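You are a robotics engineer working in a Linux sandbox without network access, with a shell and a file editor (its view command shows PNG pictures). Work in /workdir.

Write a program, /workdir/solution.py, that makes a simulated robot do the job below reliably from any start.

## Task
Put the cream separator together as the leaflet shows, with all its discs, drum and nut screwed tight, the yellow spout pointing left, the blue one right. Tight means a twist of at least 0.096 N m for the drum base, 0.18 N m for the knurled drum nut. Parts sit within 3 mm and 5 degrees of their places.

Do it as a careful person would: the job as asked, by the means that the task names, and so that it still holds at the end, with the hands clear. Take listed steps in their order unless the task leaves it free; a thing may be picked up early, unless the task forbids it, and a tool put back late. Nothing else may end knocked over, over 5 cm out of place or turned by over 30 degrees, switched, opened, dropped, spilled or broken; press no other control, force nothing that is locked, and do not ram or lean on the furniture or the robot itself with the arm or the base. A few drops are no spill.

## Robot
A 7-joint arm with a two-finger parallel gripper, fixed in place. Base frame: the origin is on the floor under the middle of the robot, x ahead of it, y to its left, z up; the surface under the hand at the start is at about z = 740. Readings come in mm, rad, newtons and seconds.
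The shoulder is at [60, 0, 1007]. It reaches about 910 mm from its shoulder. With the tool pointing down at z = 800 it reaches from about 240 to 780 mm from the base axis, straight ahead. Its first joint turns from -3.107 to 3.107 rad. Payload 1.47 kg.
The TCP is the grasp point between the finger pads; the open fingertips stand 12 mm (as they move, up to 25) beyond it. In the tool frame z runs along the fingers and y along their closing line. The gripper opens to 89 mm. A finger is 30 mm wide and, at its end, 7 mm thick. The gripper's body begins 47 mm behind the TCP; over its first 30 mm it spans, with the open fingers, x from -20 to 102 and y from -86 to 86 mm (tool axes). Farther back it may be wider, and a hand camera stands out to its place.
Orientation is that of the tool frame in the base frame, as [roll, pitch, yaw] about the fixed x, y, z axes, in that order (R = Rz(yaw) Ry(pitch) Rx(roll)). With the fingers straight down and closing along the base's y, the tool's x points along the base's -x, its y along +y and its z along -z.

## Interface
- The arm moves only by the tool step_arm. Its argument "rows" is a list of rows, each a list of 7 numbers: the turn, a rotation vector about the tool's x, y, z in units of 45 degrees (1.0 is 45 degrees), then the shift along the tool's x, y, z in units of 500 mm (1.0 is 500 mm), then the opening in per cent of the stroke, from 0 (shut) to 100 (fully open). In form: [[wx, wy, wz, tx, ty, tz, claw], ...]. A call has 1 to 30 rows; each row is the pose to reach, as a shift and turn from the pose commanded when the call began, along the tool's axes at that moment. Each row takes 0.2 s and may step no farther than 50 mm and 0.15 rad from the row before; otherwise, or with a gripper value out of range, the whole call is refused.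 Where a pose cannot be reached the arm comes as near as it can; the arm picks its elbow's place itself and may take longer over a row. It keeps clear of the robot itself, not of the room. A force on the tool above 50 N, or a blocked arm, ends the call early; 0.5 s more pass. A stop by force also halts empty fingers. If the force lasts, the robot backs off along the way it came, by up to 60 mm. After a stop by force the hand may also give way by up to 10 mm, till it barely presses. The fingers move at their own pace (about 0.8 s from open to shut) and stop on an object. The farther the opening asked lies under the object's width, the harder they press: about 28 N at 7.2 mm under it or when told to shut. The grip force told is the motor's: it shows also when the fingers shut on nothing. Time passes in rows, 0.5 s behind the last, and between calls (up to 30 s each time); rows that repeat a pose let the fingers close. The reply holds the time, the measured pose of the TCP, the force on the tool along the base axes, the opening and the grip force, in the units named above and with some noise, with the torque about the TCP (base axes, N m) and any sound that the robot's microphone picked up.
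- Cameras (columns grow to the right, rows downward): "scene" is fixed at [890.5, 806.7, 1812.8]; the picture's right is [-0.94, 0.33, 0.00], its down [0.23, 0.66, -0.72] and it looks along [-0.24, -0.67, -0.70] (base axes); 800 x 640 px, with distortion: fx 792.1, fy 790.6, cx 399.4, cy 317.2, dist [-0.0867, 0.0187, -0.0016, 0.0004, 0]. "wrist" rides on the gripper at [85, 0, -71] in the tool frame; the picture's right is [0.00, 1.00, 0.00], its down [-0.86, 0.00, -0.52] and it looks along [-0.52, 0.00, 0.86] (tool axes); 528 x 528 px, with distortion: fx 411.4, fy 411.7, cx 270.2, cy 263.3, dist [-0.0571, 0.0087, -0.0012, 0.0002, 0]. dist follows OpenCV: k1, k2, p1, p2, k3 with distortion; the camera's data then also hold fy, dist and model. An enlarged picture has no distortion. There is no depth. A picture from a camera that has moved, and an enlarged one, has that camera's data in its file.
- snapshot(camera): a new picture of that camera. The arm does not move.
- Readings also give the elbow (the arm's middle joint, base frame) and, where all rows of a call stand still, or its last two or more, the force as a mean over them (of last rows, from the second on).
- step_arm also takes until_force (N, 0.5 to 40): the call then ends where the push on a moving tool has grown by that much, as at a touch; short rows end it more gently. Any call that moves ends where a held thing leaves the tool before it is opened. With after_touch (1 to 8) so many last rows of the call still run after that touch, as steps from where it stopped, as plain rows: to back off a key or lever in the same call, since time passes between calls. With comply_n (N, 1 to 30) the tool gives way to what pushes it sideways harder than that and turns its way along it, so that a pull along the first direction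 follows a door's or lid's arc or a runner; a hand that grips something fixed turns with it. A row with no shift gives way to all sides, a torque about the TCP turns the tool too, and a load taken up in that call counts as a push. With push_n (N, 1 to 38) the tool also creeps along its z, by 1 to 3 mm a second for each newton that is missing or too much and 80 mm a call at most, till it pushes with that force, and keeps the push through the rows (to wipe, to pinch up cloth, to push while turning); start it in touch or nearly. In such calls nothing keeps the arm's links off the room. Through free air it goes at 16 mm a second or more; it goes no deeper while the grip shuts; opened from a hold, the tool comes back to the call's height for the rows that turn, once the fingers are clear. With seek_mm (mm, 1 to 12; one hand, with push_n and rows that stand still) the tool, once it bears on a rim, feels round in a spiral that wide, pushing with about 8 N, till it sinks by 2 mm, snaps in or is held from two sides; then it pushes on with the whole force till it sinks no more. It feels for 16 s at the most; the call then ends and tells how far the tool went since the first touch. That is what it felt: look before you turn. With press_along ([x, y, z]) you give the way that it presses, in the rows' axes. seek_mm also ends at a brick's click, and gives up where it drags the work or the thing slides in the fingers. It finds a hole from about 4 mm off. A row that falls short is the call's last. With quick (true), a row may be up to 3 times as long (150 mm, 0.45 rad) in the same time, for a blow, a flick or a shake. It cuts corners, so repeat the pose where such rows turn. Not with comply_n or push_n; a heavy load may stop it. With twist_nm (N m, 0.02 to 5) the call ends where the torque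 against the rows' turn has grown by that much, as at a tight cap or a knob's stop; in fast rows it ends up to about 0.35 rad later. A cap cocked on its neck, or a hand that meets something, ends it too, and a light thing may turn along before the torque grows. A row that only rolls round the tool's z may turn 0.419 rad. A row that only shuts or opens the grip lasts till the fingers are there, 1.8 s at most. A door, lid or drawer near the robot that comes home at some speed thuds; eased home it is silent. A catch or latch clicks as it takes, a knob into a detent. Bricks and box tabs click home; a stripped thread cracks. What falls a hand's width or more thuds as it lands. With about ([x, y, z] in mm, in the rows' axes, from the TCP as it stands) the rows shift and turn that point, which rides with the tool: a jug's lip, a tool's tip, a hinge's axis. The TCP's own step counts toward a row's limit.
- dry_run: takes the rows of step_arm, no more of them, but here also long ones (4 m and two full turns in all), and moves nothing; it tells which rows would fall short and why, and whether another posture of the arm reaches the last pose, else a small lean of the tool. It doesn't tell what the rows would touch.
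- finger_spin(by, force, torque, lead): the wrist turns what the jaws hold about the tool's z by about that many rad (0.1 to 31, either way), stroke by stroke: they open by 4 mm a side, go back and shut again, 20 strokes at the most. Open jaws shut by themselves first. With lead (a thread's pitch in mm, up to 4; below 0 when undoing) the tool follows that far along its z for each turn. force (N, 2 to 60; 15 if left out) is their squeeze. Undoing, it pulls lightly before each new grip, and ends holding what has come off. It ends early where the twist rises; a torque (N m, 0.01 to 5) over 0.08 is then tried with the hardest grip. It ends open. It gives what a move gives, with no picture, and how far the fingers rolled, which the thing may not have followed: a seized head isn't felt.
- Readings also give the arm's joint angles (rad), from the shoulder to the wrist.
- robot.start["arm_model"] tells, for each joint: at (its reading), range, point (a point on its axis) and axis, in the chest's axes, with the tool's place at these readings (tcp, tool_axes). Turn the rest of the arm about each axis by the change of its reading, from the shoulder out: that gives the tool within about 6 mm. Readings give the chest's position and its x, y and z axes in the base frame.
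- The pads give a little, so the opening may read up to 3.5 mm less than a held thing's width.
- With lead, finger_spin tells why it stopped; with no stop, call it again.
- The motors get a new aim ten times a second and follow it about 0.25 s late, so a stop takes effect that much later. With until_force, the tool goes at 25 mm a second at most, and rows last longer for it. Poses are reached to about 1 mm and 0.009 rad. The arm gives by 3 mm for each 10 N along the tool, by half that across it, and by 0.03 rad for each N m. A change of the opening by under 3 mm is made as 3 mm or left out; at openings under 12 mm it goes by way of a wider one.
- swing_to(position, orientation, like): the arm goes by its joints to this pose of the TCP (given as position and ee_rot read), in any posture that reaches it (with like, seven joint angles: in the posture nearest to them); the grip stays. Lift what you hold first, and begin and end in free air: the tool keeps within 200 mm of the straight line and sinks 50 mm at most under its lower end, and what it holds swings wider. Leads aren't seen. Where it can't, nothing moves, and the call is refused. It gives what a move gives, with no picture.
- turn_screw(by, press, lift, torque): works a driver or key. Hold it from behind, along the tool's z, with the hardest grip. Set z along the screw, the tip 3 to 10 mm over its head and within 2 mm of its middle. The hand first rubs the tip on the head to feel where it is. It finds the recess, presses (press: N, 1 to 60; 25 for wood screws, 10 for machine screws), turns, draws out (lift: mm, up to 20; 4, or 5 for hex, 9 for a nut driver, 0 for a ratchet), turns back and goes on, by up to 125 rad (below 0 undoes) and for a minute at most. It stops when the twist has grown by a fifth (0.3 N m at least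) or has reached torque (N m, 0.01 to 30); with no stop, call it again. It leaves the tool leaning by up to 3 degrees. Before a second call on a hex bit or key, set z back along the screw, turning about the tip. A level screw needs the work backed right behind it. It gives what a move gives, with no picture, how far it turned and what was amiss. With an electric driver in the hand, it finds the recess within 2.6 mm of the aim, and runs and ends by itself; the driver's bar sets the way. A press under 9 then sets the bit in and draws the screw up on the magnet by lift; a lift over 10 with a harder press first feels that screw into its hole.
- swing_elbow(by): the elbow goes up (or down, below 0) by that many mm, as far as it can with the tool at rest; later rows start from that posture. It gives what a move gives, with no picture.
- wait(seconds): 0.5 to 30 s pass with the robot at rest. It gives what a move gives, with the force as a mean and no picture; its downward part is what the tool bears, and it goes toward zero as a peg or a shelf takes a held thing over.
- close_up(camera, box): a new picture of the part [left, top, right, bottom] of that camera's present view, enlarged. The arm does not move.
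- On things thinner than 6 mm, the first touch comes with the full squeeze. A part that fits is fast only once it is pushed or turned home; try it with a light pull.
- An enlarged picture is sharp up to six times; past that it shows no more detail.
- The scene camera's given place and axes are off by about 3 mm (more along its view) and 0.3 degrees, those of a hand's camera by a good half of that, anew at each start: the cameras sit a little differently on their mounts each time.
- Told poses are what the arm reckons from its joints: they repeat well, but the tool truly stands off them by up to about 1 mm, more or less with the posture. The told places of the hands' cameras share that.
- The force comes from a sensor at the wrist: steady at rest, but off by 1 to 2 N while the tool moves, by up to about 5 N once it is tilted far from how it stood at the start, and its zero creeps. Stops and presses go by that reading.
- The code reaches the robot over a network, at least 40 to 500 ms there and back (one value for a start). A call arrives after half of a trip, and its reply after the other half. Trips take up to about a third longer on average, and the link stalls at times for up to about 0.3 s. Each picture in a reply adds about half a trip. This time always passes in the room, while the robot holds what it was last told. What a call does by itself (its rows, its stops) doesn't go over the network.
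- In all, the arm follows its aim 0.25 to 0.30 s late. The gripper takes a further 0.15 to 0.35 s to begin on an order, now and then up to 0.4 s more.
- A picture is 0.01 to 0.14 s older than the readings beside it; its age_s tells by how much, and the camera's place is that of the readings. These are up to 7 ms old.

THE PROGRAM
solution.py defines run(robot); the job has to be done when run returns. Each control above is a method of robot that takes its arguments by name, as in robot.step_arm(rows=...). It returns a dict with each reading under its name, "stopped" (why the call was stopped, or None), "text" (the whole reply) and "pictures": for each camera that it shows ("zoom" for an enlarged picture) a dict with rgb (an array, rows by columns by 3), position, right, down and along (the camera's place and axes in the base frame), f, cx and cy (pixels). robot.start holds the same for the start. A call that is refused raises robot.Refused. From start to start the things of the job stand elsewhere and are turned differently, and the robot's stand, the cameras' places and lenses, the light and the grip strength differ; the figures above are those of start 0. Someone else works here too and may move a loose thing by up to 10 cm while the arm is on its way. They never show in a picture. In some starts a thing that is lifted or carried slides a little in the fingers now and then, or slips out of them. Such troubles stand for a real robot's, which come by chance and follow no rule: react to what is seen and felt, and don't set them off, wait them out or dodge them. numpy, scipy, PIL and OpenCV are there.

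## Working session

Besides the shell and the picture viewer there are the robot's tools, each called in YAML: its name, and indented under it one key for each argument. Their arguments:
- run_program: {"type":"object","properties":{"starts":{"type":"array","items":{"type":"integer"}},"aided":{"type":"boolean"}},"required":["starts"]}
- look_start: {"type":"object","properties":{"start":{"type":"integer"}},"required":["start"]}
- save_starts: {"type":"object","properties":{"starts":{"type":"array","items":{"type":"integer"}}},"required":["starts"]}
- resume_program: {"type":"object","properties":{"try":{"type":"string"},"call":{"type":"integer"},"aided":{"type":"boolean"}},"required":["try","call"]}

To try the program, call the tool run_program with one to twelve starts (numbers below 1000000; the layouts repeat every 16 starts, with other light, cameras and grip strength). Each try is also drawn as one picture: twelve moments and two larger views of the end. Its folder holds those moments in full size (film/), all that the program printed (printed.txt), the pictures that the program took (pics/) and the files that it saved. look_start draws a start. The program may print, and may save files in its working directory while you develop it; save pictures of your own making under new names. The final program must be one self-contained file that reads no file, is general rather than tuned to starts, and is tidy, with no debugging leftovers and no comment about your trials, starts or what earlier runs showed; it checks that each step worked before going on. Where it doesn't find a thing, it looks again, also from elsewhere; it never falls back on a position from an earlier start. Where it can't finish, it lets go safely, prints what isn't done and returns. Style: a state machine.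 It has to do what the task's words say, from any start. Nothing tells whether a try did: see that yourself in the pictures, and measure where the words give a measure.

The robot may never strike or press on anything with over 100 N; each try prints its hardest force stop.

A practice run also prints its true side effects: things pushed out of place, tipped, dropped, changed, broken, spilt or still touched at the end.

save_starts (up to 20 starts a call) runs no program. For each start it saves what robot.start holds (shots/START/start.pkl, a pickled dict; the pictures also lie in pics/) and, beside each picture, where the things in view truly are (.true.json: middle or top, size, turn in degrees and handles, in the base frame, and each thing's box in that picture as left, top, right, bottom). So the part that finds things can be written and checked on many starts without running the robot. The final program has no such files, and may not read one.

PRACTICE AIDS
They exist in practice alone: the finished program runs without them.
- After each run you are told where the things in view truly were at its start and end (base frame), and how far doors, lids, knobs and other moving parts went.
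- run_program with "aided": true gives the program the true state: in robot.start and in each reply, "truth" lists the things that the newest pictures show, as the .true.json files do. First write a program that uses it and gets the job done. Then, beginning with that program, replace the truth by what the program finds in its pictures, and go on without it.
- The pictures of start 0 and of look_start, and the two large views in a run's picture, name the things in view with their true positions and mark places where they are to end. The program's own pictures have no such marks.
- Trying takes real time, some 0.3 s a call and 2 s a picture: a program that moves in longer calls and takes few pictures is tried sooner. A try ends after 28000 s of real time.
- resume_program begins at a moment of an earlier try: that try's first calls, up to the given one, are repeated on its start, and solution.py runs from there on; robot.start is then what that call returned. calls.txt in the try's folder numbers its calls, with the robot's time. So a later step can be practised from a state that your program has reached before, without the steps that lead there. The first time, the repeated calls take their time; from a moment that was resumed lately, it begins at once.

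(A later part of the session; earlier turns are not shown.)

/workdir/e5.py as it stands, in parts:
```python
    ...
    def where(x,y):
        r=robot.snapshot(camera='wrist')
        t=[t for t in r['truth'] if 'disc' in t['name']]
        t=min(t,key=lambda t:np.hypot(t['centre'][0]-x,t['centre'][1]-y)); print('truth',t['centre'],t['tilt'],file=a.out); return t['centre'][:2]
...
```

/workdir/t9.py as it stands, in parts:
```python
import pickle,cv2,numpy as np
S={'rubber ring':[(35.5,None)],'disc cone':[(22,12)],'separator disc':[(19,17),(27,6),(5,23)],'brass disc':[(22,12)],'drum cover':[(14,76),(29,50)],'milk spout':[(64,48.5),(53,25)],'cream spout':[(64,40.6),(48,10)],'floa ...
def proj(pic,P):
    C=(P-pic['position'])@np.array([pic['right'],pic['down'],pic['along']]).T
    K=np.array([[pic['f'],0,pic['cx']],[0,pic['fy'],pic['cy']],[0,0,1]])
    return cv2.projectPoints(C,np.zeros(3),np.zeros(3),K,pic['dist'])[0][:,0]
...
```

```bash
mkdir -p /workdir/src && cd /workdir/src && cat > a_geom.py <<'EOF'
"""Puts a cream separator together.

The hand camera finds the parts and measures each one on the table, in the
fingers and on the stack by fitting its outline to the picture.  A state
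machine takes the parts in the leaflet's order and checks every step.
Lengths are in mm, angles in rad, and a pose is a 4 x 4 matrix.
"""
import itertools
import math

import cv2
import numpy as np
from scipy.spatial.transform import Rotation

UP = np.array([0.0, 0.0, 1.0])


# ---------------------------------------------------------------- poses

def pose(turn=None, place=(0, 0, 0)):
    matrix = np.eye(4)
    if turn is not None:
        matrix[:3, :3] = turn
    matrix[:3, 3] = place
    return matrix


def inverse(matrix):
    turn = matrix[:3, :3].T
    return pose(turn, -turn @ matrix[:3, 3])


def apply(matrix, points):
    return np.asarray(points, float) @ matrix[:3, :3].T + matrix[:3, 3]


def rot(vector):
    return cv2.Rodrigues(np.array(vector, float))[0]


def rotvec(turn):
    return Rotation.from_matrix(turn).as_rotvec()


def shifted(matrix, shift):
    return pose(matrix[:3, :3], matrix[:3, 3] + shift)


def raised(matrix, height):
    return shifted(matrix, height * UP)


def turned(matrix, vector, about):
    """The pose after a turn, given in base axes, about a point."""
    turn = rot(vector)
    return pose(turn @ matrix[:3, :3], about + turn @ (matrix[:3, 3] - about))


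def level(angle):
    return np.array([math.cos(angle), math.sin(angle), 0.0])


def heading(vector):
    return math.atan2(vector[1], vector[0])


def wrap(angle):
    return (angle + math.pi) % (2 * math.pi) - math.pi


def norm(vector):
    return float(np.linalg.norm(vector))


def unit(vectors):
    length = np.linalg.norm(vectors, axis=-1, keepdims=True)
    return vectors / np.maximum(length, 1e-9)


def lean(matrix):
    """How far a pose's z axis is from upright."""
    return math.acos(np.clip(matrix[2, 2], -1, 1))


def righting(matrix):
    """The shortest turn that stands a pose's z axis upright."""
    return unit(np.cross(matrix[:3, 2], UP)) * lean(matrix)


def apart(one, other):
    """The level distance between two poses."""
    return norm(one[:2, 3] - other[:2, 3])


def downward(yaw, tilt=0.0):
    """Tool axes: fingers down, camera toward yaw, fingers tilted that way."""
    return rot(yaw * UP) @ np.diag([1.0, -1.0, -1.0]) @ rot([0, tilt, 0])


# ---------------------------------------------------------------- the gripper

STROKE = 89.0
FINGER_HALF_WIDTH = 15.0


def finger_reach(gap):
    """How far the fingertips stand beyond the TCP at an opening."""
    return math.sqrt(55.0 ** 2 - (gap / 2 - 9) ** 2) - 29.1


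def finger_boxes(gap):
    """The fingers and their links as boxes (low, high) in the tool frame."""
    tip, half = finger_reach(gap), gap / 2
    right = [((-15, half, tip - 42), (15, half + 7, tip)),
             ((-9, half, tip - 46), (9, half + 13, tip - 7)),
             ((-15, half * 0.5, -47), (15, half + 21, tip - 38)),
             ((-8, half, -66), (8, half * 0.75 + 52, tip - 50 - gap * 0.1))]
    left = [((a[0], -b[1], a[2]), (b[0], -a[1], b[2])) for a, b in right]
    return np.array(right + left, float)


HAND_BOXES = np.array([((-26, -50, -100), (26, 50, -47)),
                       ((-37, -50, -165), (37, 50, -100)),
                       ((-55, -18, -124), (-30, 18, -82)),
                       ((74, -13, -101), (107, 13, -66)),
                       ((30, -6, -132), (80, 6, -90)),
                       ((-40, -53, -230), (40, 53, -165))], float)


def box_points(boxes, spacing=12.0):
    """Points along the edges of boxes."""
    points = []
    for low, high in boxes:
        for axis in range(3):
            count = int((high[axis] - low[axis]) / spacing) + 2
            values = [(low[k], high[k]) for k in range(3)]
            values[axis] = np.linspace(low[axis], high[axis], count)
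            points += itertools.product(*values)
    return np.unique(np.array(points), axis=0)


def hand_points(gap):
    return np.vstack([box_points(finger_boxes(gap), 9.0),
                      box_points(HAND_BOXES, 18.0)])


# ---------------------------------------------------------------- the parts

def ray_spans(origins, rays, low, high):
    """Where rays enter and leave a box, as fractions of their length."""
    rays = np.where(np.abs(rays) < 1e-9, 1e-9, rays)
    one, other = (low - origins) / rays, (high - origins) / rays
    return np.minimum(one, other).max(-1), np.maximum(one, other).min(-1)


class Solid:
    """A turned shape.  Its section runs anticlockwise through (r, z) points;
    a third number marks a corner that shows as a sharp circle."""

    CELL = 0.5

    def __init__(self, section, colour, place=None):
        self.section = np.array([point[:2] for point in section], float)
        self.circles = [point[:2] for point in section if len(point) > 2]
        self.colour = colour
        self.place = pose() if place is None else place
        self.radius, self.top = self.section.max(0)
        size = (int(self.top / self.CELL) + 8, int(self.radius / self.CELL) + 8)
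        filled = np.zeros(size, np.uint8)
        corners = (self.section / self.CELL + [0, 3]) * 8
        cv2.fillPoly(filled, [corners.round().astype(np.int32)], 1, shift=3)
        self.core = cv2.erode(filled, np.ones((3, 3), np.uint8)) > 0

    def sides(self):
        """The faces as (one end, other end, outward normal) in (r, z)."""
        for one, other in zip(self.section, np.roll(self.section, -1, 0)):
            if one[0] > 0 or other[0] > 0:
                along = unit(other - one)
                yield one, other, np.array([along[1], -along[0]])

    def outline(self, eye, spacing):
        """Points and tangents of the lines that show from a viewpoint."""
        points, tangents = [], []
        for radius, height in self.circles:
            count = int(np.clip(2 * math.pi * radius / spacing, 16, 90))
            angle = np.arange(count) * 2 * math.pi / count
            cos, sin = np.cos(angle), np.sin(angle)
            points.append(np.c_[radius * cos, radius * sin, 0 * cos + height])
            tangents.append(np.c_[-sin, cos, 0 * cos])
        distance = max(norm(eye[:2]), 1e-6)
        for one, other, normal in self.sides():
            length = norm(other - one)
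            if normal[0] < 0.2 or length < 6:
                continue
            cosine = (normal @ one - normal[1] * eye[2]) / (normal[0] * distance)
            if abs(cosine) > 0.98:
                continue
            share = np.linspace(0.1, 0.9, int(length / spacing) + 2)[:, None]
            for sign in (1, -1):
                out = level(heading(eye) + sign * math.acos(cosine))
                start, end = (out * r + UP * z for r, z in (one, other))
                points.append(start + share * (end - start))
                tangents.append(0 * share + unit(end - start))
        return np.vstack(points), np.vstack(tangents)

    def surface(self, spacing):
        """Points all over the surface, with their outward normals."""
        points, normals = [], []
        for one, other, normal in self.sides():
            rings = int(norm(other - one) / spacing + 0.8)
            for ring in range(rings):
                radius, height = one + (other - one) * (ring + 0.5) / rings
                count = max(6, int(2 * math.pi * radius / spacing))
                angle = np.arange(count) * 2 * math.pi / count
                out = np.c_[np.cos(angle), np.sin(angle), 0 * angle]
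                points.append(out * radius + UP * height)
                normals.append(out * normal[0] + UP * normal[1])
        return np.vstack(points), np.vstack(normals)

    def hides(self, points, eye):
        """Which points, in this shape's frame, it hides from a viewpoint."""
        rays = eye - points
        high = np.array([self.radius, self.radius, self.top])
        enter, leave = ray_spans(points, rays, high * [-1, -1, 0], high)
        enter = np.maximum(enter, 1.2 / np.linalg.norm(rays, axis=1))
        hidden = enter < np.minimum(leave, 1)
        share = np.linspace(enter[hidden], leave[hidden], 56).T[..., None]
        walk = points[hidden, None] + share * rays[hidden, None]
        column = np.hypot(walk[..., 0], walk[..., 1]) / self.CELL + 0.5
        row = walk[..., 2] / self.CELL + 3.5
        column = np.minimum(column.astype(int), self.core.shape[1] - 1)
        row = np.clip(row.astype(int), 0, self.core.shape[0] - 1)
        hidden[hidden] = self.core[row, column].any(1)
        return hidden


class Shape:
    """A part: solids and straight edges, with z up from its underside.
    marks are level rings (inner r, outer r, z, colour) that give it away
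    from above."""

    def __init__(self, name, solids, marks=(), lines=()):
        self.name, self.solids, self.marks = name, solids, marks
        self.lines = [np.array(line, float) for line in lines]
        self.radius, self.top = solids[0].radius, solids[0].top
        self.hull = np.vstack([
            apply(solid.place, [radius * level(angle) + height * UP
                                for radius, height in self._rings(solid)
                                for angle in np.arange(12) * math.pi / 6])
            for solid in solids])

    @staticmethod
    def _rings(solid):
        for one, other, normal in solid.sides():
            if normal[0] > 0.1:
                yield from np.linspace(one, other, int(norm(other - one) / 18) + 2)


def spout(name, colour, top, collar, collar_top, collar_foot):
    pan = Solid([(collar_foot - 3.6, 2), (58, 0), (62, 0), (62, 6), (66.2, 6),
                 (66.2, top, 1), (62.2, top, 1), (62.2, 12), (collar_foot, 8),
                 (collar, collar_top, 1), (collar - 3.8, collar_top, 1)], colour)
    pipe = Solid([(0, 0), (10, 0), (10, 80, 1), (0, 80)], colour,
                 pose(rot([0, 1.71, 0]), (66, 0, 24)))
    return Shape(name, [pan, pipe], [(42, 66, top - 8, colour), (70, 76, top, "table")])


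def disc(name, colour, top):
    section = [(27.9, 0), (30.8, 0, 1), (14.45, 23.4), (14.45, top, 1), (11.25, top, 1),
               (11.25, 23.4)]
    if top == 23.4:
        del section[5], section[2]
    shade = "bright" if colour == "steel" else colour
    return Shape(name, [Solid(section, colour)],
                 [(0, 9, top, "dark"), (12, 15, top, shade), (16, 28, 11, colour)])


PLATE = [(84 * np.array(a), 84 * np.array(b))
         for a, b in (((1, 0.9), (1, -0.9)), ((-1, 0.9), (-1, -0.9)),
                      ((0.9, 1), (-0.9, 1)), ((0.9, -1), (-0.9, -1)))]

HOUSING = Shape(
    "housing",
    [Solid([(0, 8), (72.6, 8), (66.7, 80), (66.7, 111.4, 1), (62.4, 111.4, 1), (62.4, 79),
            (11, 79), (11, 90), (5, 90), (5, 101.3), (3.9, 102.4, 1), (0, 102.4)], "steel")],
    [(62, 67, 111.4, "bright"), (20, 55, 85, "steel"), (78, 96, 8, "red")],
    [((*a, 8), (*b, 8)) for a, b in PLATE])
BASE = Shape(
    "drum base",
    [Solid([(0, 0), (38, 0, 1), (38, 8, 1), (32.5, 8), (32.5, 13.2, 1), (30.7, 14.7, 1),
            (8.1, 14.7), (8.1, 87.4), (7.8, 98.6), (6.4, 100.2, 1), (0, 100.2)], "steel")],
    [(10, 30, 14.7, "bright"), (0, 6, 100, "bright"), (42, 48, 0, "table")])
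RING = Shape(
    "rubber ring",
    [Solid([(33, 0, 1), (38, 0, 1), (38, 4, 1), (33, 4, 1)], "red")],
    [(33.5, 37.5, 9, "red"), (42, 47, 9, "table")])
CONE = Shape(
    "disc cone",
    [Solid([(8.3, 0), (30.8, 0, 1), (14.4, 23.4), (11.1, 23.4), (11.1, 64), (9.9, 65.5, 1),
            (8.3, 65.5)], "dark")],
    [(0, 29, 4, "dark"), (0, 9, 60, "dark"), (35, 41, 0, "table")])
DISC = disc("steel disc", "steel", 23.4)
BRASS = disc("brass disc", "gold", 35.3)
COVER = Shape(
    "drum cover",
    [Solid([(34.5, 0), (37.4, 0, 1), (37.4, 38.6, 1), (20.3, 62.2), (20.3, 76.2, 1),
            (8.3, 76.2, 1), (8.3, 73), (17, 73), (17, 61), (34.5, 37)], "steel")],
    [(0, 6, 76, "dark"), (10, 19, 76, "bright"), (22, 36, 50, "steel")])
NUT = Shape(
    "drum nut",
    [Solid([(8, 0), (16.4, 0, 1), (16.4, 12.7, 1), (8, 12.7, 1)], "gold")],
    [(0, 6, 12.7, "dark"), (9, 15, 12.7, "gold"), (21, 27, 0, "table")])
BLUE = spout("blue spout", "blue", 48.5, 43.9, 36.6, 43.9)
YELLOW = spout("yellow spout", "gold", 40.6, 27.4, 30.8, 35)
CHAMBER = Shape(
    "float chamber",
    [Solid([(58, 0), (62, 0), (62, 6), (66.2, 6), (66.2, 9.8, 1), (58, 9.8), (58, 17.8, 1),
            (37.4, 17.8), (37.4, 53.5, 1), (33.5, 53.5, 1), (33.5, 17.8), (3.5, 17.8),
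            (3.5, 14), (58, 14)], "steel")],
    [(39, 65, 15, "bright"), (0, 37, 40, "steel"), (71, 78, 0, "table")])
FLOAT = Shape(
    "float",
    [Solid([(0, 0), (24.8, 0), (28, 3, 1), (28, 9.2, 1), (24.8, 12), (6.6, 12), (6.6, 27),
            (5.4, 28, 1), (0, 28)], "red")],
    [(0, 26, 12, "red"), (32, 38, 0, "table")])
BOWL = Shape(
    "bowl",
    [Solid([(10.3, 0), (32.5, 0), (33, 6.5), (91, 46), (100.6, 102.3, 1), (96, 102.3, 1),
            (87, 48), (31, 11), (13.4, 11), (13.4, 31, 1), (10.3, 31, 1)], "steel")],
    [(96, 101, 102.3, "bright"), (30, 85, 50, "steel"), (106, 114, 102.3, "table")])
TAP = Shape(
    "milk tap",
    [Solid([(0, 0), (9, 0), (9, 24), (5, 28), (5, 97), (11, 97), (11, 116.5, 1),
            (8.3, 119.2), (0, 119.2)], "dark")],
    [(0, 9, 122, "dark"), (12, 23, 24.5, "gold")])
EOF
cat > b_vision.py <<'EOF'


# ---------------------------------------------------------------- pictures

def ramp(values, zero, one):
    return np.clip((values - zero) / (one - zero), 0, 1)


def camera_pose(picture):
    axes = np.c_[picture["right"], picture["down"], picture["along"]]
    return pose(Rotation.from_matrix(axes).as_matrix(), picture["position"])


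class View:
    """A picture of the hand camera, with the tool's pose and opening."""

    def __init__(self, picture, mount, gap):
        self.told = camera_pose(picture)
        self.tool = self.told @ inverse(mount)
        self.camera = self.told
        self.fingers = finger_boxes(gap) + np.array([-1.0, 1.0])[:, None]
        self.focal = np.array([picture["f"], picture.get("fy", picture["f"])])
        self.centre = np.array([picture["cx"], picture["cy"]])
        self.lens = np.array(picture.get("dist", np.zeros(5)), float)
        self.image = cv2.GaussianBlur(picture["rgb"].astype(np.float32), (0, 0), 0.7)
        self.size = np.array(self.image.shape[1::-1])
        self.colours = self._colours()
        self.edges = self._edges()

    def _colours(self):
        logs = np.log(self.image + 10)
        warm, sunny = logs[..., 0] - logs[..., 1], logs[..., 1] - logs[..., 2]
        value = self.image.max(2)
        green = ramp(warm, -0.10, -0.17) * ramp(sunny, 0.08, 0.15) * ramp(sunny, 0.55, 0.45)
        usual = np.median(value[green > 0.5]) if (green > 0.5).mean() > 0.02 else 110.0
        dark = ramp(value / usual, 0.55, 0.35)
        plain = ramp(np.abs(warm + 0.03), 0.26, 0.12) * ramp(np.abs(sunny - 0.07), 0.26, 0.14)
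        return {"table": green * ramp(value / usual, 0.25, 0.45),
                "dark": dark * ramp(np.abs(sunny - 0.1), 0.45, 0.3),
                "steel": plain * (1 - dark),
                "bright": plain * ramp(value / usual, 1.0, 1.3),
                "red": ramp(warm, 0.25, 0.45) * ramp(sunny, 0.5, 0.35),
                "gold": ramp(sunny, 0.36, 0.5) * ramp(warm, -0.15, -0.05),
                "blue": ramp(sunny, -0.05, -0.2)}

    def _edges(self):
        """Edge strength times the cosine and sine of twice its direction."""
        logs = np.log(self.image + 30)
        dx = cv2.Sobel(logs, cv2.CV_32F, 1, 0) / 8
        dy = cv2.Sobel(logs, cv2.CV_32F, 0, 1) / 8
        double = np.dstack([(dx * dx - dy * dy).sum(2), (2 * dx * dy).sum(2)])
        power = np.linalg.norm(double, axis=2, keepdims=True)
        return cv2.GaussianBlur(double / (power + 0.06 ** 2), (0, 0), 0.8)

    @property
    def eye(self):
        return self.camera[:3, 3]

    def project(self, points):
        seen = apply(inverse(self.camera), points)
        flat = np.clip(seen[..., :2] / np.maximum(seen[..., 2:], 1.0), -1.5, 1.5)
        x, y = flat[..., 0], flat[..., 1]
        k1, k2, p1, p2, k3 = self.lens
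        square = x * x + y * y
        scale = 1 + square * (k1 + square * (k2 + square * k3))
        bent = np.stack([x * scale + 2 * p1 * x * y + p2 * (square + 2 * x * x),
                         y * scale + p1 * (square + 2 * y * y) + 2 * p2 * x * y], -1)
        return bent * self.focal + self.centre

    def inside(self, pixels, border=3):
        return ((pixels > border) & (pixels < self.size - 1 - border)).all(-1)

    def sample(self, image, pixels):
        """An image's values at a two-dimensional array of pixels."""
        return cv2.remap(image, pixels.astype(np.float32), None, cv2.INTER_LINEAR,
                         borderMode=cv2.BORDER_REPLICATE)

    def open_area(self):
        """The pixels that the fingers leave free."""
        area = np.ones(self.size[::-1], np.float32)
        for low, high in self.fingers:
            corners = apply(self.tool, list(itertools.product(*zip(low, high))))
            cv2.fillConvexPoly(area, cv2.convexHull(self.project(corners).astype(np.int32)), 0)
        return cv2.erode(area, np.ones((9, 9)), borderValue=0)

    def shows(self, points, things):
        """Which points are in the picture, hidden neither by the fingers nor by things."""
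        shown = self.inside(self.project(points))
        to_tool = inverse(self.tool)
        local = apply(to_tool, points)
        rays = apply(to_tool, self.eye) - local
        for low, high in self.fingers:
            enter, leave = ray_spans(local, rays, low, high)
            shown &= (enter > leave) | (leave < 0)
        for shape, place in things:
            for solid in shape.solids:
                to_solid = inverse(place @ solid.place)
                shown[shown] = ~solid.hides(apply(to_solid, points[shown]),
                                            apply(to_solid, self.eye))
        return shown

    def outline(self, shape, place, others):
        """The visible outline: points, their pixels, the normals in the picture,
        and the share of the outline that nothing else hides."""
        spacing = max(2.0, 4.0 * norm(place[:3, 3] - self.eye) / self.focal[0])
        points, tangents = [], []
        for solid in shape.solids:
            frame = place @ solid.place
            local, along = solid.outline(apply(inverse(frame), self.eye), spacing)
            points.append(apply(frame, local))
            tangents.append(along @ frame[:3, :3].T)
        for start, end in (apply(place, line) for line in shape.lines):
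            points.append(np.linspace(start, end, 20))
            tangents.append(np.tile(unit(end - start), (20, 1)))
        points, tangents = np.vstack(points), np.vstack(tangents)
        own = np.ones(len(points), bool)
        for solid in shape.solids:
            to_solid = inverse(place @ solid.place)
            own &= ~solid.hides(apply(to_solid, points), apply(to_solid, self.eye))
        points, tangents = points[own], tangents[own]
        shown = self.shows(points, others)
        points, tangents = points[shown], tangents[shown]
        pixels = self.project(points)
        along = unit(self.project(points + 0.2 * tangents) - pixels)
        return points, pixels, along[:, ::-1] * [1, -1], shown.mean()

    def edge_offsets(self, pixels, normals, window):
        """How far along each normal the likeliest edge lies, and its strength (0 to 1)."""
        steps = np.arange(-window - 1, window + 1.01, 0.5)
        line = pixels[:, None] + steps[:, None] * normals[:, None]
        side = (normals[:, ::-1] * [1, -1])[:, None]
        values = sum(self.sample(self.image, line + k * side) for k in (-1, 0, 1)) / 3
        slope = np.linalg.norm(values[:, 2:] - values[:, :-2], axis=2)
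        before, here, after = slope[:, :-2], slope[:, 1:-1], slope[:, 2:]
        contrast = here / (values[:, 2:-2].mean(2) + 30)
        strength = contrast ** 2 / (contrast ** 2 + 0.06 ** 2)
        strength *= (here >= before) & (here > after)
        best = np.argmax(strength * np.exp(-0.8 * (steps[2:-2] / window) ** 2), 1)
        pick = np.arange(len(best)), best
        bend = np.minimum(before[pick] - 2 * here[pick] + after[pick], -1e-6)
        between = np.clip(0.5 * (before[pick] - after[pick]) / bend, -1, 1)
        return steps[2:-2][best] + 0.5 * between, strength[pick]

    def colour_match(self, shape, place, others):
        """The share of the visible surface that has the part's colour."""
        solid = shape.solids[0]
        points, normals = solid.surface(max(3.0, solid.radius / 6))
        points, normals = apply(place, points + 0.3 * normals), normals @ place[:3, :3].T
        facing = (unit(self.eye - points) * normals).sum(1)
        points, facing = points[facing > 0.2], facing[facing > 0.2]
        shown = self.shows(points, [(shape, place), *others])
        if not shown.any():
            return 0.0
        match = self.sample(self.colours[solid.colour], self.project(points[shown])[None])[0]
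        return float(np.average(match, weights=facing[shown]))


# ---------------------------------------------------------------- fitting outlines

class Fit:
    """A part's pose, with how well and how much of its outline was seen."""

    def __init__(self, place, support=0.0, shown=0.0):
        self.place, self.support, self.shown = place, support, shown


def slide(view, shape, place, shifts, others=()):
    """The best of the shifted poses by edge direction alone: (score, pose)."""
    points, _, normals, _ = view.outline(shape, place, others)
    if len(points) < 15:
        return 0.0, place
    keep = slice(None, None, len(points) // 150 + 1)
    points, normals = points[keep], normals[keep]
    double = np.c_[normals[:, 0] ** 2 - normals[:, 1] ** 2, 2 * normals[:, 0] * normals[:, 1]]
    pixels = view.project(points + shifts[:, None])
    scores = ((view.sample(view.edges, pixels) * double).sum(2) * view.inside(pixels)).mean(1)
    return float(scores.max()), shifted(place, shifts[scores.argmax()])


def grid(reach, step, heights=(0,)):
    """Level shifts out to a distance, at each of some heights."""
    ticks = np.arange(-int(reach / step), int(reach / step) + 1) * step
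    return np.array([(x, y, z) for x in ticks for y in ticks for z in heights
                     if math.hypot(x, y) <= reach], float)


def refine(views, shape, place, spread, others=(), camera_spread=None):
    """Fits a part's outline to the edges in some views.

    spread tells how far the pose may be off: three shifts and three turns in
    base axes.  With camera_spread the views' common camera error is fitted too.
    """
    loose = np.r_[spread, np.zeros(6) if camera_spread is None else camera_spread]
    total, support, shown = np.zeros(12), 0.0, 0.0
    for window in (5.0, 4.0, 3.0, 2.0, 2.0):
        normal, pull, hits, shares = np.eye(12), -total / np.maximum(loose, 1e-9), [], []
        for view in views:
            points, pixels, normals, share = view.outline(shape, place, others)
            if len(points) < 15:
                continue
            offsets, strength = view.edge_offsets(pixels, normals, window)
            slope = np.stack([((view.project(points + 0.1 * axis) - pixels) * normals).sum(1)
                              for axis in np.eye(3)], 1) / 0.1
            axes = view.camera[:3, :3]
            rates = np.c_[slope, np.cross(points - place[:3, 3], slope),
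                          -slope @ axes, -np.cross(points - view.eye, slope) @ axes] * loose
            weights = strength / (1 + (offsets / (0.35 * window)) ** 2)
            weights *= min(1.0, 40 / len(points)) / 0.5 ** 2
            normal += rates.T @ (rates * weights[:, None])
            pull += rates.T @ (weights * offsets)
            hits.append(strength * ramp(np.abs(offsets), 1.8, 0.9))
            shares.append(share)
        if not hits:
            return Fit(place)
        step = np.linalg.solve(normal, pull) * loose
        total += step
        place = shifted(turned(place, step[3:6], place[:3, 3]), step[:3])
        for view in views if camera_spread is not None else ():
            view.camera = view.camera @ pose(rot(step[9:]), step[6:9])
        support, shown = float(np.concatenate(hits).mean()), max(shares)
    return Fit(place, support, shown)


def spread(shift, height, tilt, yaw=0.0):
    return np.array([shift, shift, height, tilt, tilt, yaw])


def likely_spots(view, shape, table, count):
    """Where on the table the colours of a view suggest that a part stands."""
    cell, area = 2.0, view.open_area()
    ticks = np.arange(-1, 1, cell / (0.9 * (view.eye[2] - table) + 60))
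    along = view.camera[:3, 2]
    middle = view.eye + along * (table - view.eye[2]) / along[2]
    x, y = np.meshgrid(*(middle[k] + ticks * len(ticks) * cell / 2 for k in (0, 1)))
    score = np.ones(x.shape, np.float32)
    for inner, outer, height, colour in shape.marks:
        pixels = view.project(np.dstack([x, y, 0 * x + table + height]))
        offsets = np.arange(-int(outer / cell) - 1, int(outer / cell) + 2) * cell
        radius = np.hypot(*np.meshgrid(offsets, offsets))
        kernel = (ramp(radius, inner - 1, inner + 1) * ramp(radius, outer + 1, outer - 1))
        kernel = (kernel / kernel.sum()).astype(np.float32)
        seen = view.sample(area, pixels)
        match = cv2.filter2D(view.sample(view.colours[colour], pixels) * seen, -1, kernel)
        score *= np.clip(match / np.maximum(cv2.filter2D(seen, -1, kernel), 0.7), 0.02, 1)
    score **= 1 / len(shape.marks)
    peaks = np.argwhere((score >= cv2.dilate(score, np.ones((15, 15)))) & (score > 0.3))
    peaks = sorted(map(tuple, peaks), key=lambda peak: -score[peak])[:count]
    return [(float(score[peak]), np.array([x[peak], y[peak], table])) for peak in peaks]
EOF
cd .. && cat > dv.py <<'EOF'
import pickle,glob,os,sys,time
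for f in sorted(glob.glob('/workdir/src/[a-z]_*.py')): exec(compile(open(f).read(),f,'exec'))
np.set_printoptions(precision=2,suppress=True,linewidth=170)
MOUNT=pose(np.c_[[0,1,0],[-0.856,0,-0.517],[-0.517,0,0.856]],[85,0,-70.5])
def mount_of(l): return inverse(pose(l['R'],l['p']))@camera_pose(l['pic'])
def draw(view,things,others=(),scale=1,base=None):
    im=view.image[:,:,::-1].astype('u1') if base is None else base
    im=cv2.resize(im,None,fx=scale,fy=scale,interpolation=cv2.INTER_CUBIC)
    for sh,pl in things:
        _,px,n,_=view.outline(sh,pl,others)
        if len(px)==0: continue
        o,s=view.edge_offsets(px,n,2.0)
        for p,a,b in zip(px,o,s):
            cv2.circle(im,tuple((((p+.5)*scale-.5)*8).astype(int)),8,(0,255,0) if b*ramp(abs(a),1.8,.9)>.4 else (255,0,255),-1,cv2.LINE_AA,3)
    return im
def tile(ims,cols,path='v/a.png'):
    h=max(i.shape[0] for i in ims); w=max(i.shape[1] for i in ims); out=np.zeros((h*((len(ims)+cols-1)//cols),w*cols,3),'u1')
    for k,i in enumerate(ims): out[k//cols*h:k//cols*h+i.shape[0],k%cols*w:k%cols*w+i.shape[1]]=i
    cv2.imwrite(path,out)
NAMES={'rubber ring':RING,'disc cone':CONE,'separator disc':DISC,'brass disc':BRASS,'drum cover':COVER,'milk spout':BLUE,'cream spout':YELLOW,'float chamber':CHAMBER,'float':FLOAT,'separator bowl':BOWL,'milk tap':TAP,'drum base':BASE,'knurled drum nut':NUT}
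def true_xy(t):
    c=np.array(t['centre'][:2],float)
    if 'spout' in t['name']: c-=40*level(np.radians(t['yaw']))[:2]
    return c
EOF
cat > t10.py <<'EOF'
exec(open('dv.py').read())
res={}
for n in (0,1,2,3,6,9):
    L=pickle.load(open(f'runs/017_start{n}/log.pkl','rb')); M=mount_of(L[0])
    TT=[t for l in L for t in l['truth'] if t['name'] in NAMES]
    for l in L:
        t0=time.time(); v=View(l['pic'],M,l['gap'])
        for sh in [HOUSING]+list(NAMES.values()):
            for s,xy in likely_spots(v,sh,740,12 if sh is DISC else 4):
                pl=pose(None,xy+[0,0,5.4 if sh is TAP else 6 if sh is RING else 0])
                sc,pl=slide(v,sh,pl,grid(8,1.5))
                f=refine([v],sh,pl,spread(3,6 if sh is RING else 1,.1 if sh is RING else .003))
                c=v.colour_match(sh,f.place,())
                d=[np.linalg.norm(true_xy(t)-f.place[:2,3]) for t in TT if NAMES[t['name']] is sh]
                res.setdefault(sh.name,[]).append((min(d) if d else -1,s,sc,f.support,c,f.shown,n,*f.place[:2,3]))
print(time.time()-t0)
pickle.dump(res,open('v/res.pkl','wb'))
for k,r in res.items():
    r=np.array(r); r=r[r[:,5]>.6]; good=(r[:,0]>=0)&(r[:,0]<8); bad=r[:,0]>8
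    q=lambda X:' '.join('%.2f/%.2f/%.2f'%tuple(np.percentile(X[:,i],[0,50,100])) for i in (1,2,3,4)) if len(X) else ''
    print('%-13s good %2d d%.1f %s\n              bad  %2d      %s'%(k,good.sum(),np.median(r[good,0]) if good.any() else 0,q(r[good]),bad.sum(),q(r[bad])))
    if (r[:,0]<0).any():
        u=r[r[:,0]<0]; u=u[np.argsort(-u[:,1]*u[:,3])][:14]; print('   ',' | '.join('%d(%.0f,%.0f) %.2f %.2f %.2f'%(x[6],x[7],x[8],x[1],x[3],x[4]) for x in u))
EOF
python3 t10.py
```

```text
2.105328321456909
housing       good  0 d0.0 
              bad   0      
    3(548,39) 0.78 0.83 0.99 | 1(597,-108) 0.75 0.85 0.99 | 6(499,-11) 0.72 0.84 0.92 | 6(500,-9) 0.73 0.83 0.91 | 3(548,41) 0.73 0.82 1.00 | 9(550,-10) 0.74 0.81 0.94 | 1(597,-109) 0.73 0.79 1.00 | 9(549,-13) 0.73 0.77 0.94 | 0(417,-287) 0.77 0.65 1.00 | 2(601,39) 0.76 0.65 1.00 | 0(418,-289) 0.71 0.63 0.98 | 2(603,41) 0.75 0.57 1.00 | 1(340,-561) 0.52 0.28 0.74 | 1(697,36) 0.38 0.34 0.88
rubber ring   good 12 d1.5 0.51/0.79/0.94 0.67/0.74/0.84 0.88/0.92/0.95 0.97/0.99/1.00
              bad  124      0.33/0.46/0.57 -0.09/0.07/0.56 0.08/0.22/0.47 0.00/0.35/0.70
disc cone     good 13 d2.1 0.84/0.93/1.00 0.55/0.71/0.75 0.62/0.85/0.92 0.82/0.94/0.97
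              bad  101      0.33/0.48/0.72 -0.07/0.20/0.71 0.19/0.35/0.81 0.03/0.28/0.98
steel disc    good 95 d2.3 0.60/0.90/0.97 0.59/0.67/0.76 0.67/0.80/0.91 0.74/0.89/1.00
              bad  171      0.30/0.40/0.90 -0.06/0.07/0.53 0.13/0.30/0.62 0.04/0.58/1.00
brass disc    good 13 d2.4 0.73/0.77/0.85 0.78/0.83/0.89 0.94/0.97/0.97 0.81/0.91/0.96
              bad  87      0.30/0.40/0.83 -0.07/0.06/0.52 0.21/0.31/0.66 0.06/0.47/1.00
drum cover    good 11 d2.3 0.92/0.95/0.98 0.70/0.74/0.79 0.77/0.82/0.91 0.83/0.93/0.99
              bad  121      0.30/0.57/0.83 -0.12/0.19/0.37 0.12/0.29/0.44 0.07/0.56/1.00
blue spout    good 13 d1.4 0.71/0.85/0.94 0.68/0.73/0.77 0.58/0.85/0.88 0.98/1.00/1.00
              bad  44      0.33/0.47/0.53 -0.14/0.04/0.17 0.14/0.23/0.30 0.17/0.27/0.40
yellow spout  good 12 d2.0 0.62/0.75/0.85 0.53/0.71/0.75 0.44/0.80/0.85 0.97/1.00/1.00
              bad  111      0.30/0.41/0.81 -0.13/0.05/0.48 0.09/0.19/0.44 0.05/0.29/0.96
float chamber good 12 d1.6 0.90/0.97/0.99 0.51/0.62/0.65 0.54/0.68/0.79 0.99/1.00/1.00
              bad  115      0.30/0.61/0.83 -0.04/0.12/0.42 0.12/0.23/0.40 0.19/0.82/1.00
float         good 10 d1.8 0.73/0.91/0.98 0.22/0.72/0.78 0.47/0.82/0.90 0.72/1.00/1.00
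              bad  121      0.33/0.49/0.78 -0.06/0.13/0.39 0.09/0.27/0.53 0.21/0.60/0.92
bowl          good  9 d2.1 0.72/0.89/0.95 0.81/0.84/0.87 0.88/0.93/0.97 0.90/0.93/0.96
              bad  109      0.30/0.45/0.70 -0.03/0.09/0.25 0.10/0.19/0.35 0.18/0.47/0.96
milk tap      good  0 d0.0 
              bad   0      
    9(596,-458) 0.68 0.87 0.52 | 6(549,-456) 0.70 0.82 0.51 | 6(549,-447) 0.69 0.67 0.41 | 9(596,-448) 0.71 0.62 0.43 | 6(529,358) 0.55 0.80 0.18 | 1(614,205) 0.57 0.73 0.22 | 0(398,-535) 0.97 0.36 0.30 | 2(649,-407) 0.38 0.92 0.60 | 1(733,-276) 0.90 0.37 0.26 | 0(438,-497) 1.00 0.33 0.42 | 2(734,-172) 0.86 0.36 0.23 | 1(640,-548) 0.51 0.59 0.51 | 3(518,375) 0.51 0.59 0.17 | 2(647,-398) 0.50 0.59 0.46
drum base     good  0 d0.0 
              bad   0      
    1(409,51) 1.00 0.85 1.00 | 1(410,51) 0.95 0.84 1.00 | 0(556,-387) 0.91 0.48 0.94 | 1(451,-153) 0.82 0.50 0.95 | 2(424,-9) 0.86 0.48 0.96 | 9(384,-47) 0.82 0.46 0.97 | 3(695,80) 0.85 0.44 0.93 | 2(425,-19) 0.77 0.45 0.96 | 3(689,83) 0.82 0.40 0.86 | 2(908,103) 0.82 0.37 0.79 | 0(685,-467) 0.78 0.38 0.84 | 1(915,-46) 0.80 0.36 0.87 | 0(549,-389) 0.77 0.36 0.91 | 1(916,-47) 0.78 0.35 0.90
drum nut      good  0 d0.0 
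              bad   0      
    0(123,-330) 0.83 0.97 0.99 | 1(444,-440) 0.79 0.98 0.97 | 3(373,-204) 0.73 0.98 0.76 | 3(374,-204) 0.73 0.93 0.95 | 2(439,-216) 0.70 0.97 1.00 | 2(439,-216) 0.69 0.98 1.00 | 1(443,-441) 0.67 0.98 0.94 | 9(366,-246) 0.63 0.98 1.00 | 6(277,-250) 0.60 0.96 1.00 | 1(443,-438) 0.60 0.97 0.68 | 6(277,-251) 0.60 0.96 0.99 | 9(367,-244) 0.61 0.92 1.00 | 2(666,391) 0.67 0.70 0.86 | 9(646,340) 0.61 0.73 0.97
```

```bash
cd /workdir && cat > t11.py <<'EOF'
exec(open('dv.py').read())
L=pickle.load(open('runs/005_start5/log.pkl','rb'))
P={'housing':(HOUSING,498.4,-10),'base':(BASE,327.8,108.5),'cone':(CONE,339,-1),'disc':(DISC,429,278),'brass':(BRASS,533,361),'cover':(COVER,501,142),'nut':(NUT,322,-251.4),'blue':(BLUE,476.4,-200.3),'yellow':(YELLOW,650.3,-195),'chamber':(CHAMBER,420,-453),'float':(FLOAT,299,-374),'bowl':(BOWL,746,253),'plug':(TAP,549.3,-455)}
FIX=pose(rot([-.002,.004,-.004]),[-1.4,.3,3.0])
ims=[]
for tag in sys.argv[1].split(','):
    sh,x,y=P[tag]; V=[]
    for l in L:
        if l['tag']==tag: v=View(l['pic'],MOUNT,l['gap']); v.camera=v.told@FIX; V.append(v)
    pl=pose(rot(UP*np.radians({'blue':-79,'yellow':-89}.get(tag,0))),[x,y,740+5.4*(sh is TAP)])
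    if tag=='disc':
        c=V[0].eye+V[0].camera[:3,2]*(752-V[0].eye[2])/V[0].camera[2,2]; pl[:2,3]=c[:2]
    for v in V[int(sys.argv[2]):int(sys.argv[3])]:
        s,q=slide(v,sh,pl,grid(6,.5)); f=refine([v],sh,q,spread(3,.5,.003,.05))
        print(tag,f.place[:3,3],'%.2f %.2f'%(f.support,v.colour_match(sh,f.place,())),np.degrees(heading(f.place[:3,0])))
        ims.append(draw(v,[(sh,f.place)]))
tile(ims,3)
EOF
python3 t11.py plug,bowl,blue 1 3
```

```text
plug [ 546.94 -456.29  745.48] 0.72 0.70 -0.0012707801166718744
plug [ 552.24 -455.29  745.47] 0.49 0.62 0.000887750484741823
bowl [748.34 253.95 739.67] 0.71 0.89 -0.012548263283689296
bowl [746.62 251.6  739.71] 0.72 0.95 0.0010634877722723248
blue [ 474.81 -200.04  740.32] 0.79 0.93 -78.72124581556552
blue [ 477.77 -201.2   740.64] 0.80 1.00 -78.63021782215363
```

View /workdir/v/a.png

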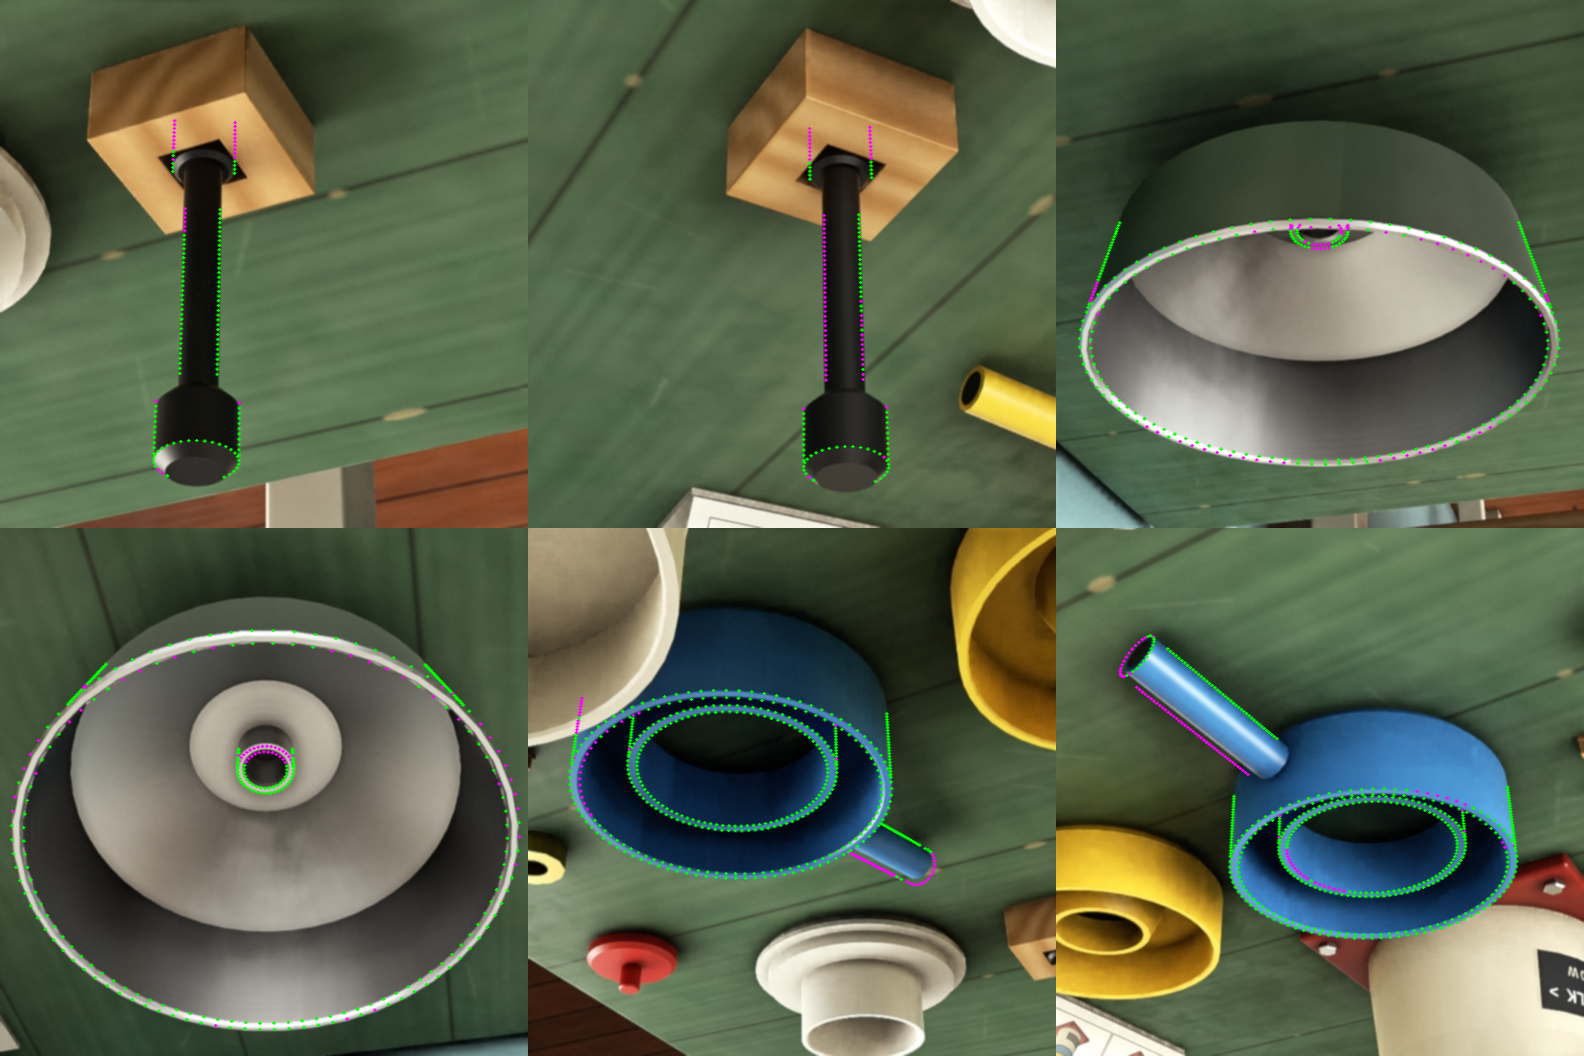

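```bash
cd /workdir && cat > t12.py <<'EOF'
exec(open('dv.py').read())
L=pickle.load(open('runs/005_start5/log.pkl','rb')); L4=pickle.load(open('runs/004_start5/log.pkl','rb'))
print([(l['tag'],l['pic']['f']) for l in L4][:30])
V=[View(l['pic'],MOUNT,l['gap']) for l in L4+L if l['tag'].startswith('h') or l['tag'].startswith('cal')]
V=[v for v in V if v.size[0]==528]
pl=pose(None,[498.4,-10,740])
# coarse start: per view slide, then joint
for rep in range(4):
    f=refine(V,HOUSING,pl,spread(3,.01,1e-4,.03),camera_spread=np.array([2,2,2,.004,.004,.004])); pl=f.place
    FIX=inverse(V[0].told)@V[0].camera
    print(len(V),pl[:3,3],np.degrees(heading(pl[:3,0])),f.support,FIX[:3,3],rotvec(FIX[:3,:3])*1000)
for v in V:
    g=refine([v],HOUSING,pl,spread(3,3,1e-4,.03)); print('   ',g.place[:3,3]-pl[:3,3],'%.2f'%g.support,'f',v.focal[0])
pickle.dump(FIX,open('v/fix5.pkl','wb'))
EOF
python3 t12.py
```

```text
[('', 411.4), ('', 411.4), ('', 411.4), ('', 411.4), ('', 411.4), ('', 411.4)]
4 [498.71 -10.08 740.  ] -0.053291827574878214 0.6248404776114066 [ 1.65 -0.49  2.56] [-2.49 -0.26 -2.81]
4 [498.56  -9.9  740.  ] 0.5068461499524526 0.7358916941767488 [-0.15 -0.59  3.03] [-3.29  4.65 -9.84]
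4 [498.54  -9.76 740.  ] 0.6692767871935225 0.7390490392484332 [-0.85 -0.65  3.06] [ -3.53   6.29 -12.16]
4 [498.54  -9.7  740.  ] 0.729991613224274 0.7391411179294277 [-1.11 -0.69  3.04] [ -3.63   6.87 -13.  ]
    [ 0.02 -0.06 -0.21] 0.77 f 806.2
    [-0.08  0.62  0.51] 0.75 f 1121.4
    [ 0.   -1.16  0.84] 0.65 f 1121.4
    [-0.03  0.1   0.04] 0.81 f 854.9
```

```bash
cd /workdir && cat > t13.py <<'EOF'
exec(open('dv.py').read())
from scipy.optimize import minimize
L=pickle.load(open('runs/005_start5/log.pkl','rb')); FIX=pose(rot([-.003,.003,-.006]),[.5,-.5,3])
for tag,sh,xy,yw,args in (('blue',BLUE,(476.4,-200.3),-79,("blue",48.5,43.9,36.6,43.9)),('yellow',YELLOW,(650.3,-195),-89,("gold",40.6,27.4,30.8,35))):
    V=[];pan=Shape('p',sh.solids[:1])
    for l in L:
        if l['tag']==tag:
            v=View(l['pic'],MOUNT,l['gap']); v.camera=v.told@FIX
            s,q=slide(v,pan,pose(None,[*xy,740]),grid(6,.5)); f=refine([v],pan,q,spread(3,.5,.003)); v.camera=shifted(v.camera,np.array([*xy,740])-f.place[:3,3]); V.append(v)
    def cost(x):
        r,z,t,ln,y=x; s=Shape('t',[Solid([(0,0),(r,0),(r,ln,1),(0,ln)],'blue',pose(rot([0,t/50,0]),(66,0,z)))]); c=0
        for v in V:
            _,px,n,_=v.outline(s,pose(rot(UP*np.radians(y)),[*xy,740]),[(pan,pose(None,[*xy,740]))])
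            if len(px)>5: o,w=v.edge_offsets(px,n,5.); c+=np.mean(np.log(1+o**2))
        return c
    r=minimize(cost,[9,24,1.71*50,79,yw],method='Nelder-Mead',options=dict(initial_simplex=np.array([9,24,85.5,79,yw])+np.vstack([np.zeros(5),np.eye(5)*[.7,1,1,1.5,.7]]),maxfev=400)); print(tag,r.x,r.x[2]/50,r.fun)
L=pickle.load(open('runs/016_start5/log.pkl','rb'))
ims=[l['pic']['rgb'][:,:,::-1] for l in L if l['pic']['rgb'].shape[0]==528]
k=[i for i,l in enumerate(L) if l['pic']['rgb'].shape[0]==528]
print([(i,L[j]['tag'],L[j]['gap']) for i,j in enumerate(k)])
tile([cv2.resize(ims[i],None,fx=.75,fy=.75) for i in (2,3,4,13,20,25,26,-1)],4)
EOF
python3 t13.py
```

```text
blue [  8.94  23.12  86.39  78.94 -78.58] 1.727704742130353 0.9309512900694569
yellow [  9.02  22.03  85.44  79.02 -88.9 ] 1.7087275055441744 0.1685257499738939
[(0, 'milk spout', 49.9), (1, '-', 12.2), (2, 'milk spout', 5.1), (3, '-', 5.1), (4, 'milk spout', 12.2), (5, '-', 16.0), (6, 'cream spout', 0.0), (7, '-', 0.0), (8, 'cream spout', 16.0), (9, 'float chamber', 89.0), (10, '-', 89.0), (11, 'float chamber', 74.9), (12, '-', 74.9), (13, 'float chamber', 74.9), (14, 'float chamber', 74.9), (15, 'float chamber', 87.0), (16, 'float', 32.6), (17, '-', 32.6), (18, 'float', 12.8), (19, '-', 12.8), (20, 'float', 12.8), (21, 'float', 12.8), (22, 'float', 25.0), (23, '-', 25.0), (24, '-', 6.1), (25, '-', 41.9), (26, '-', 21.8)]
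```

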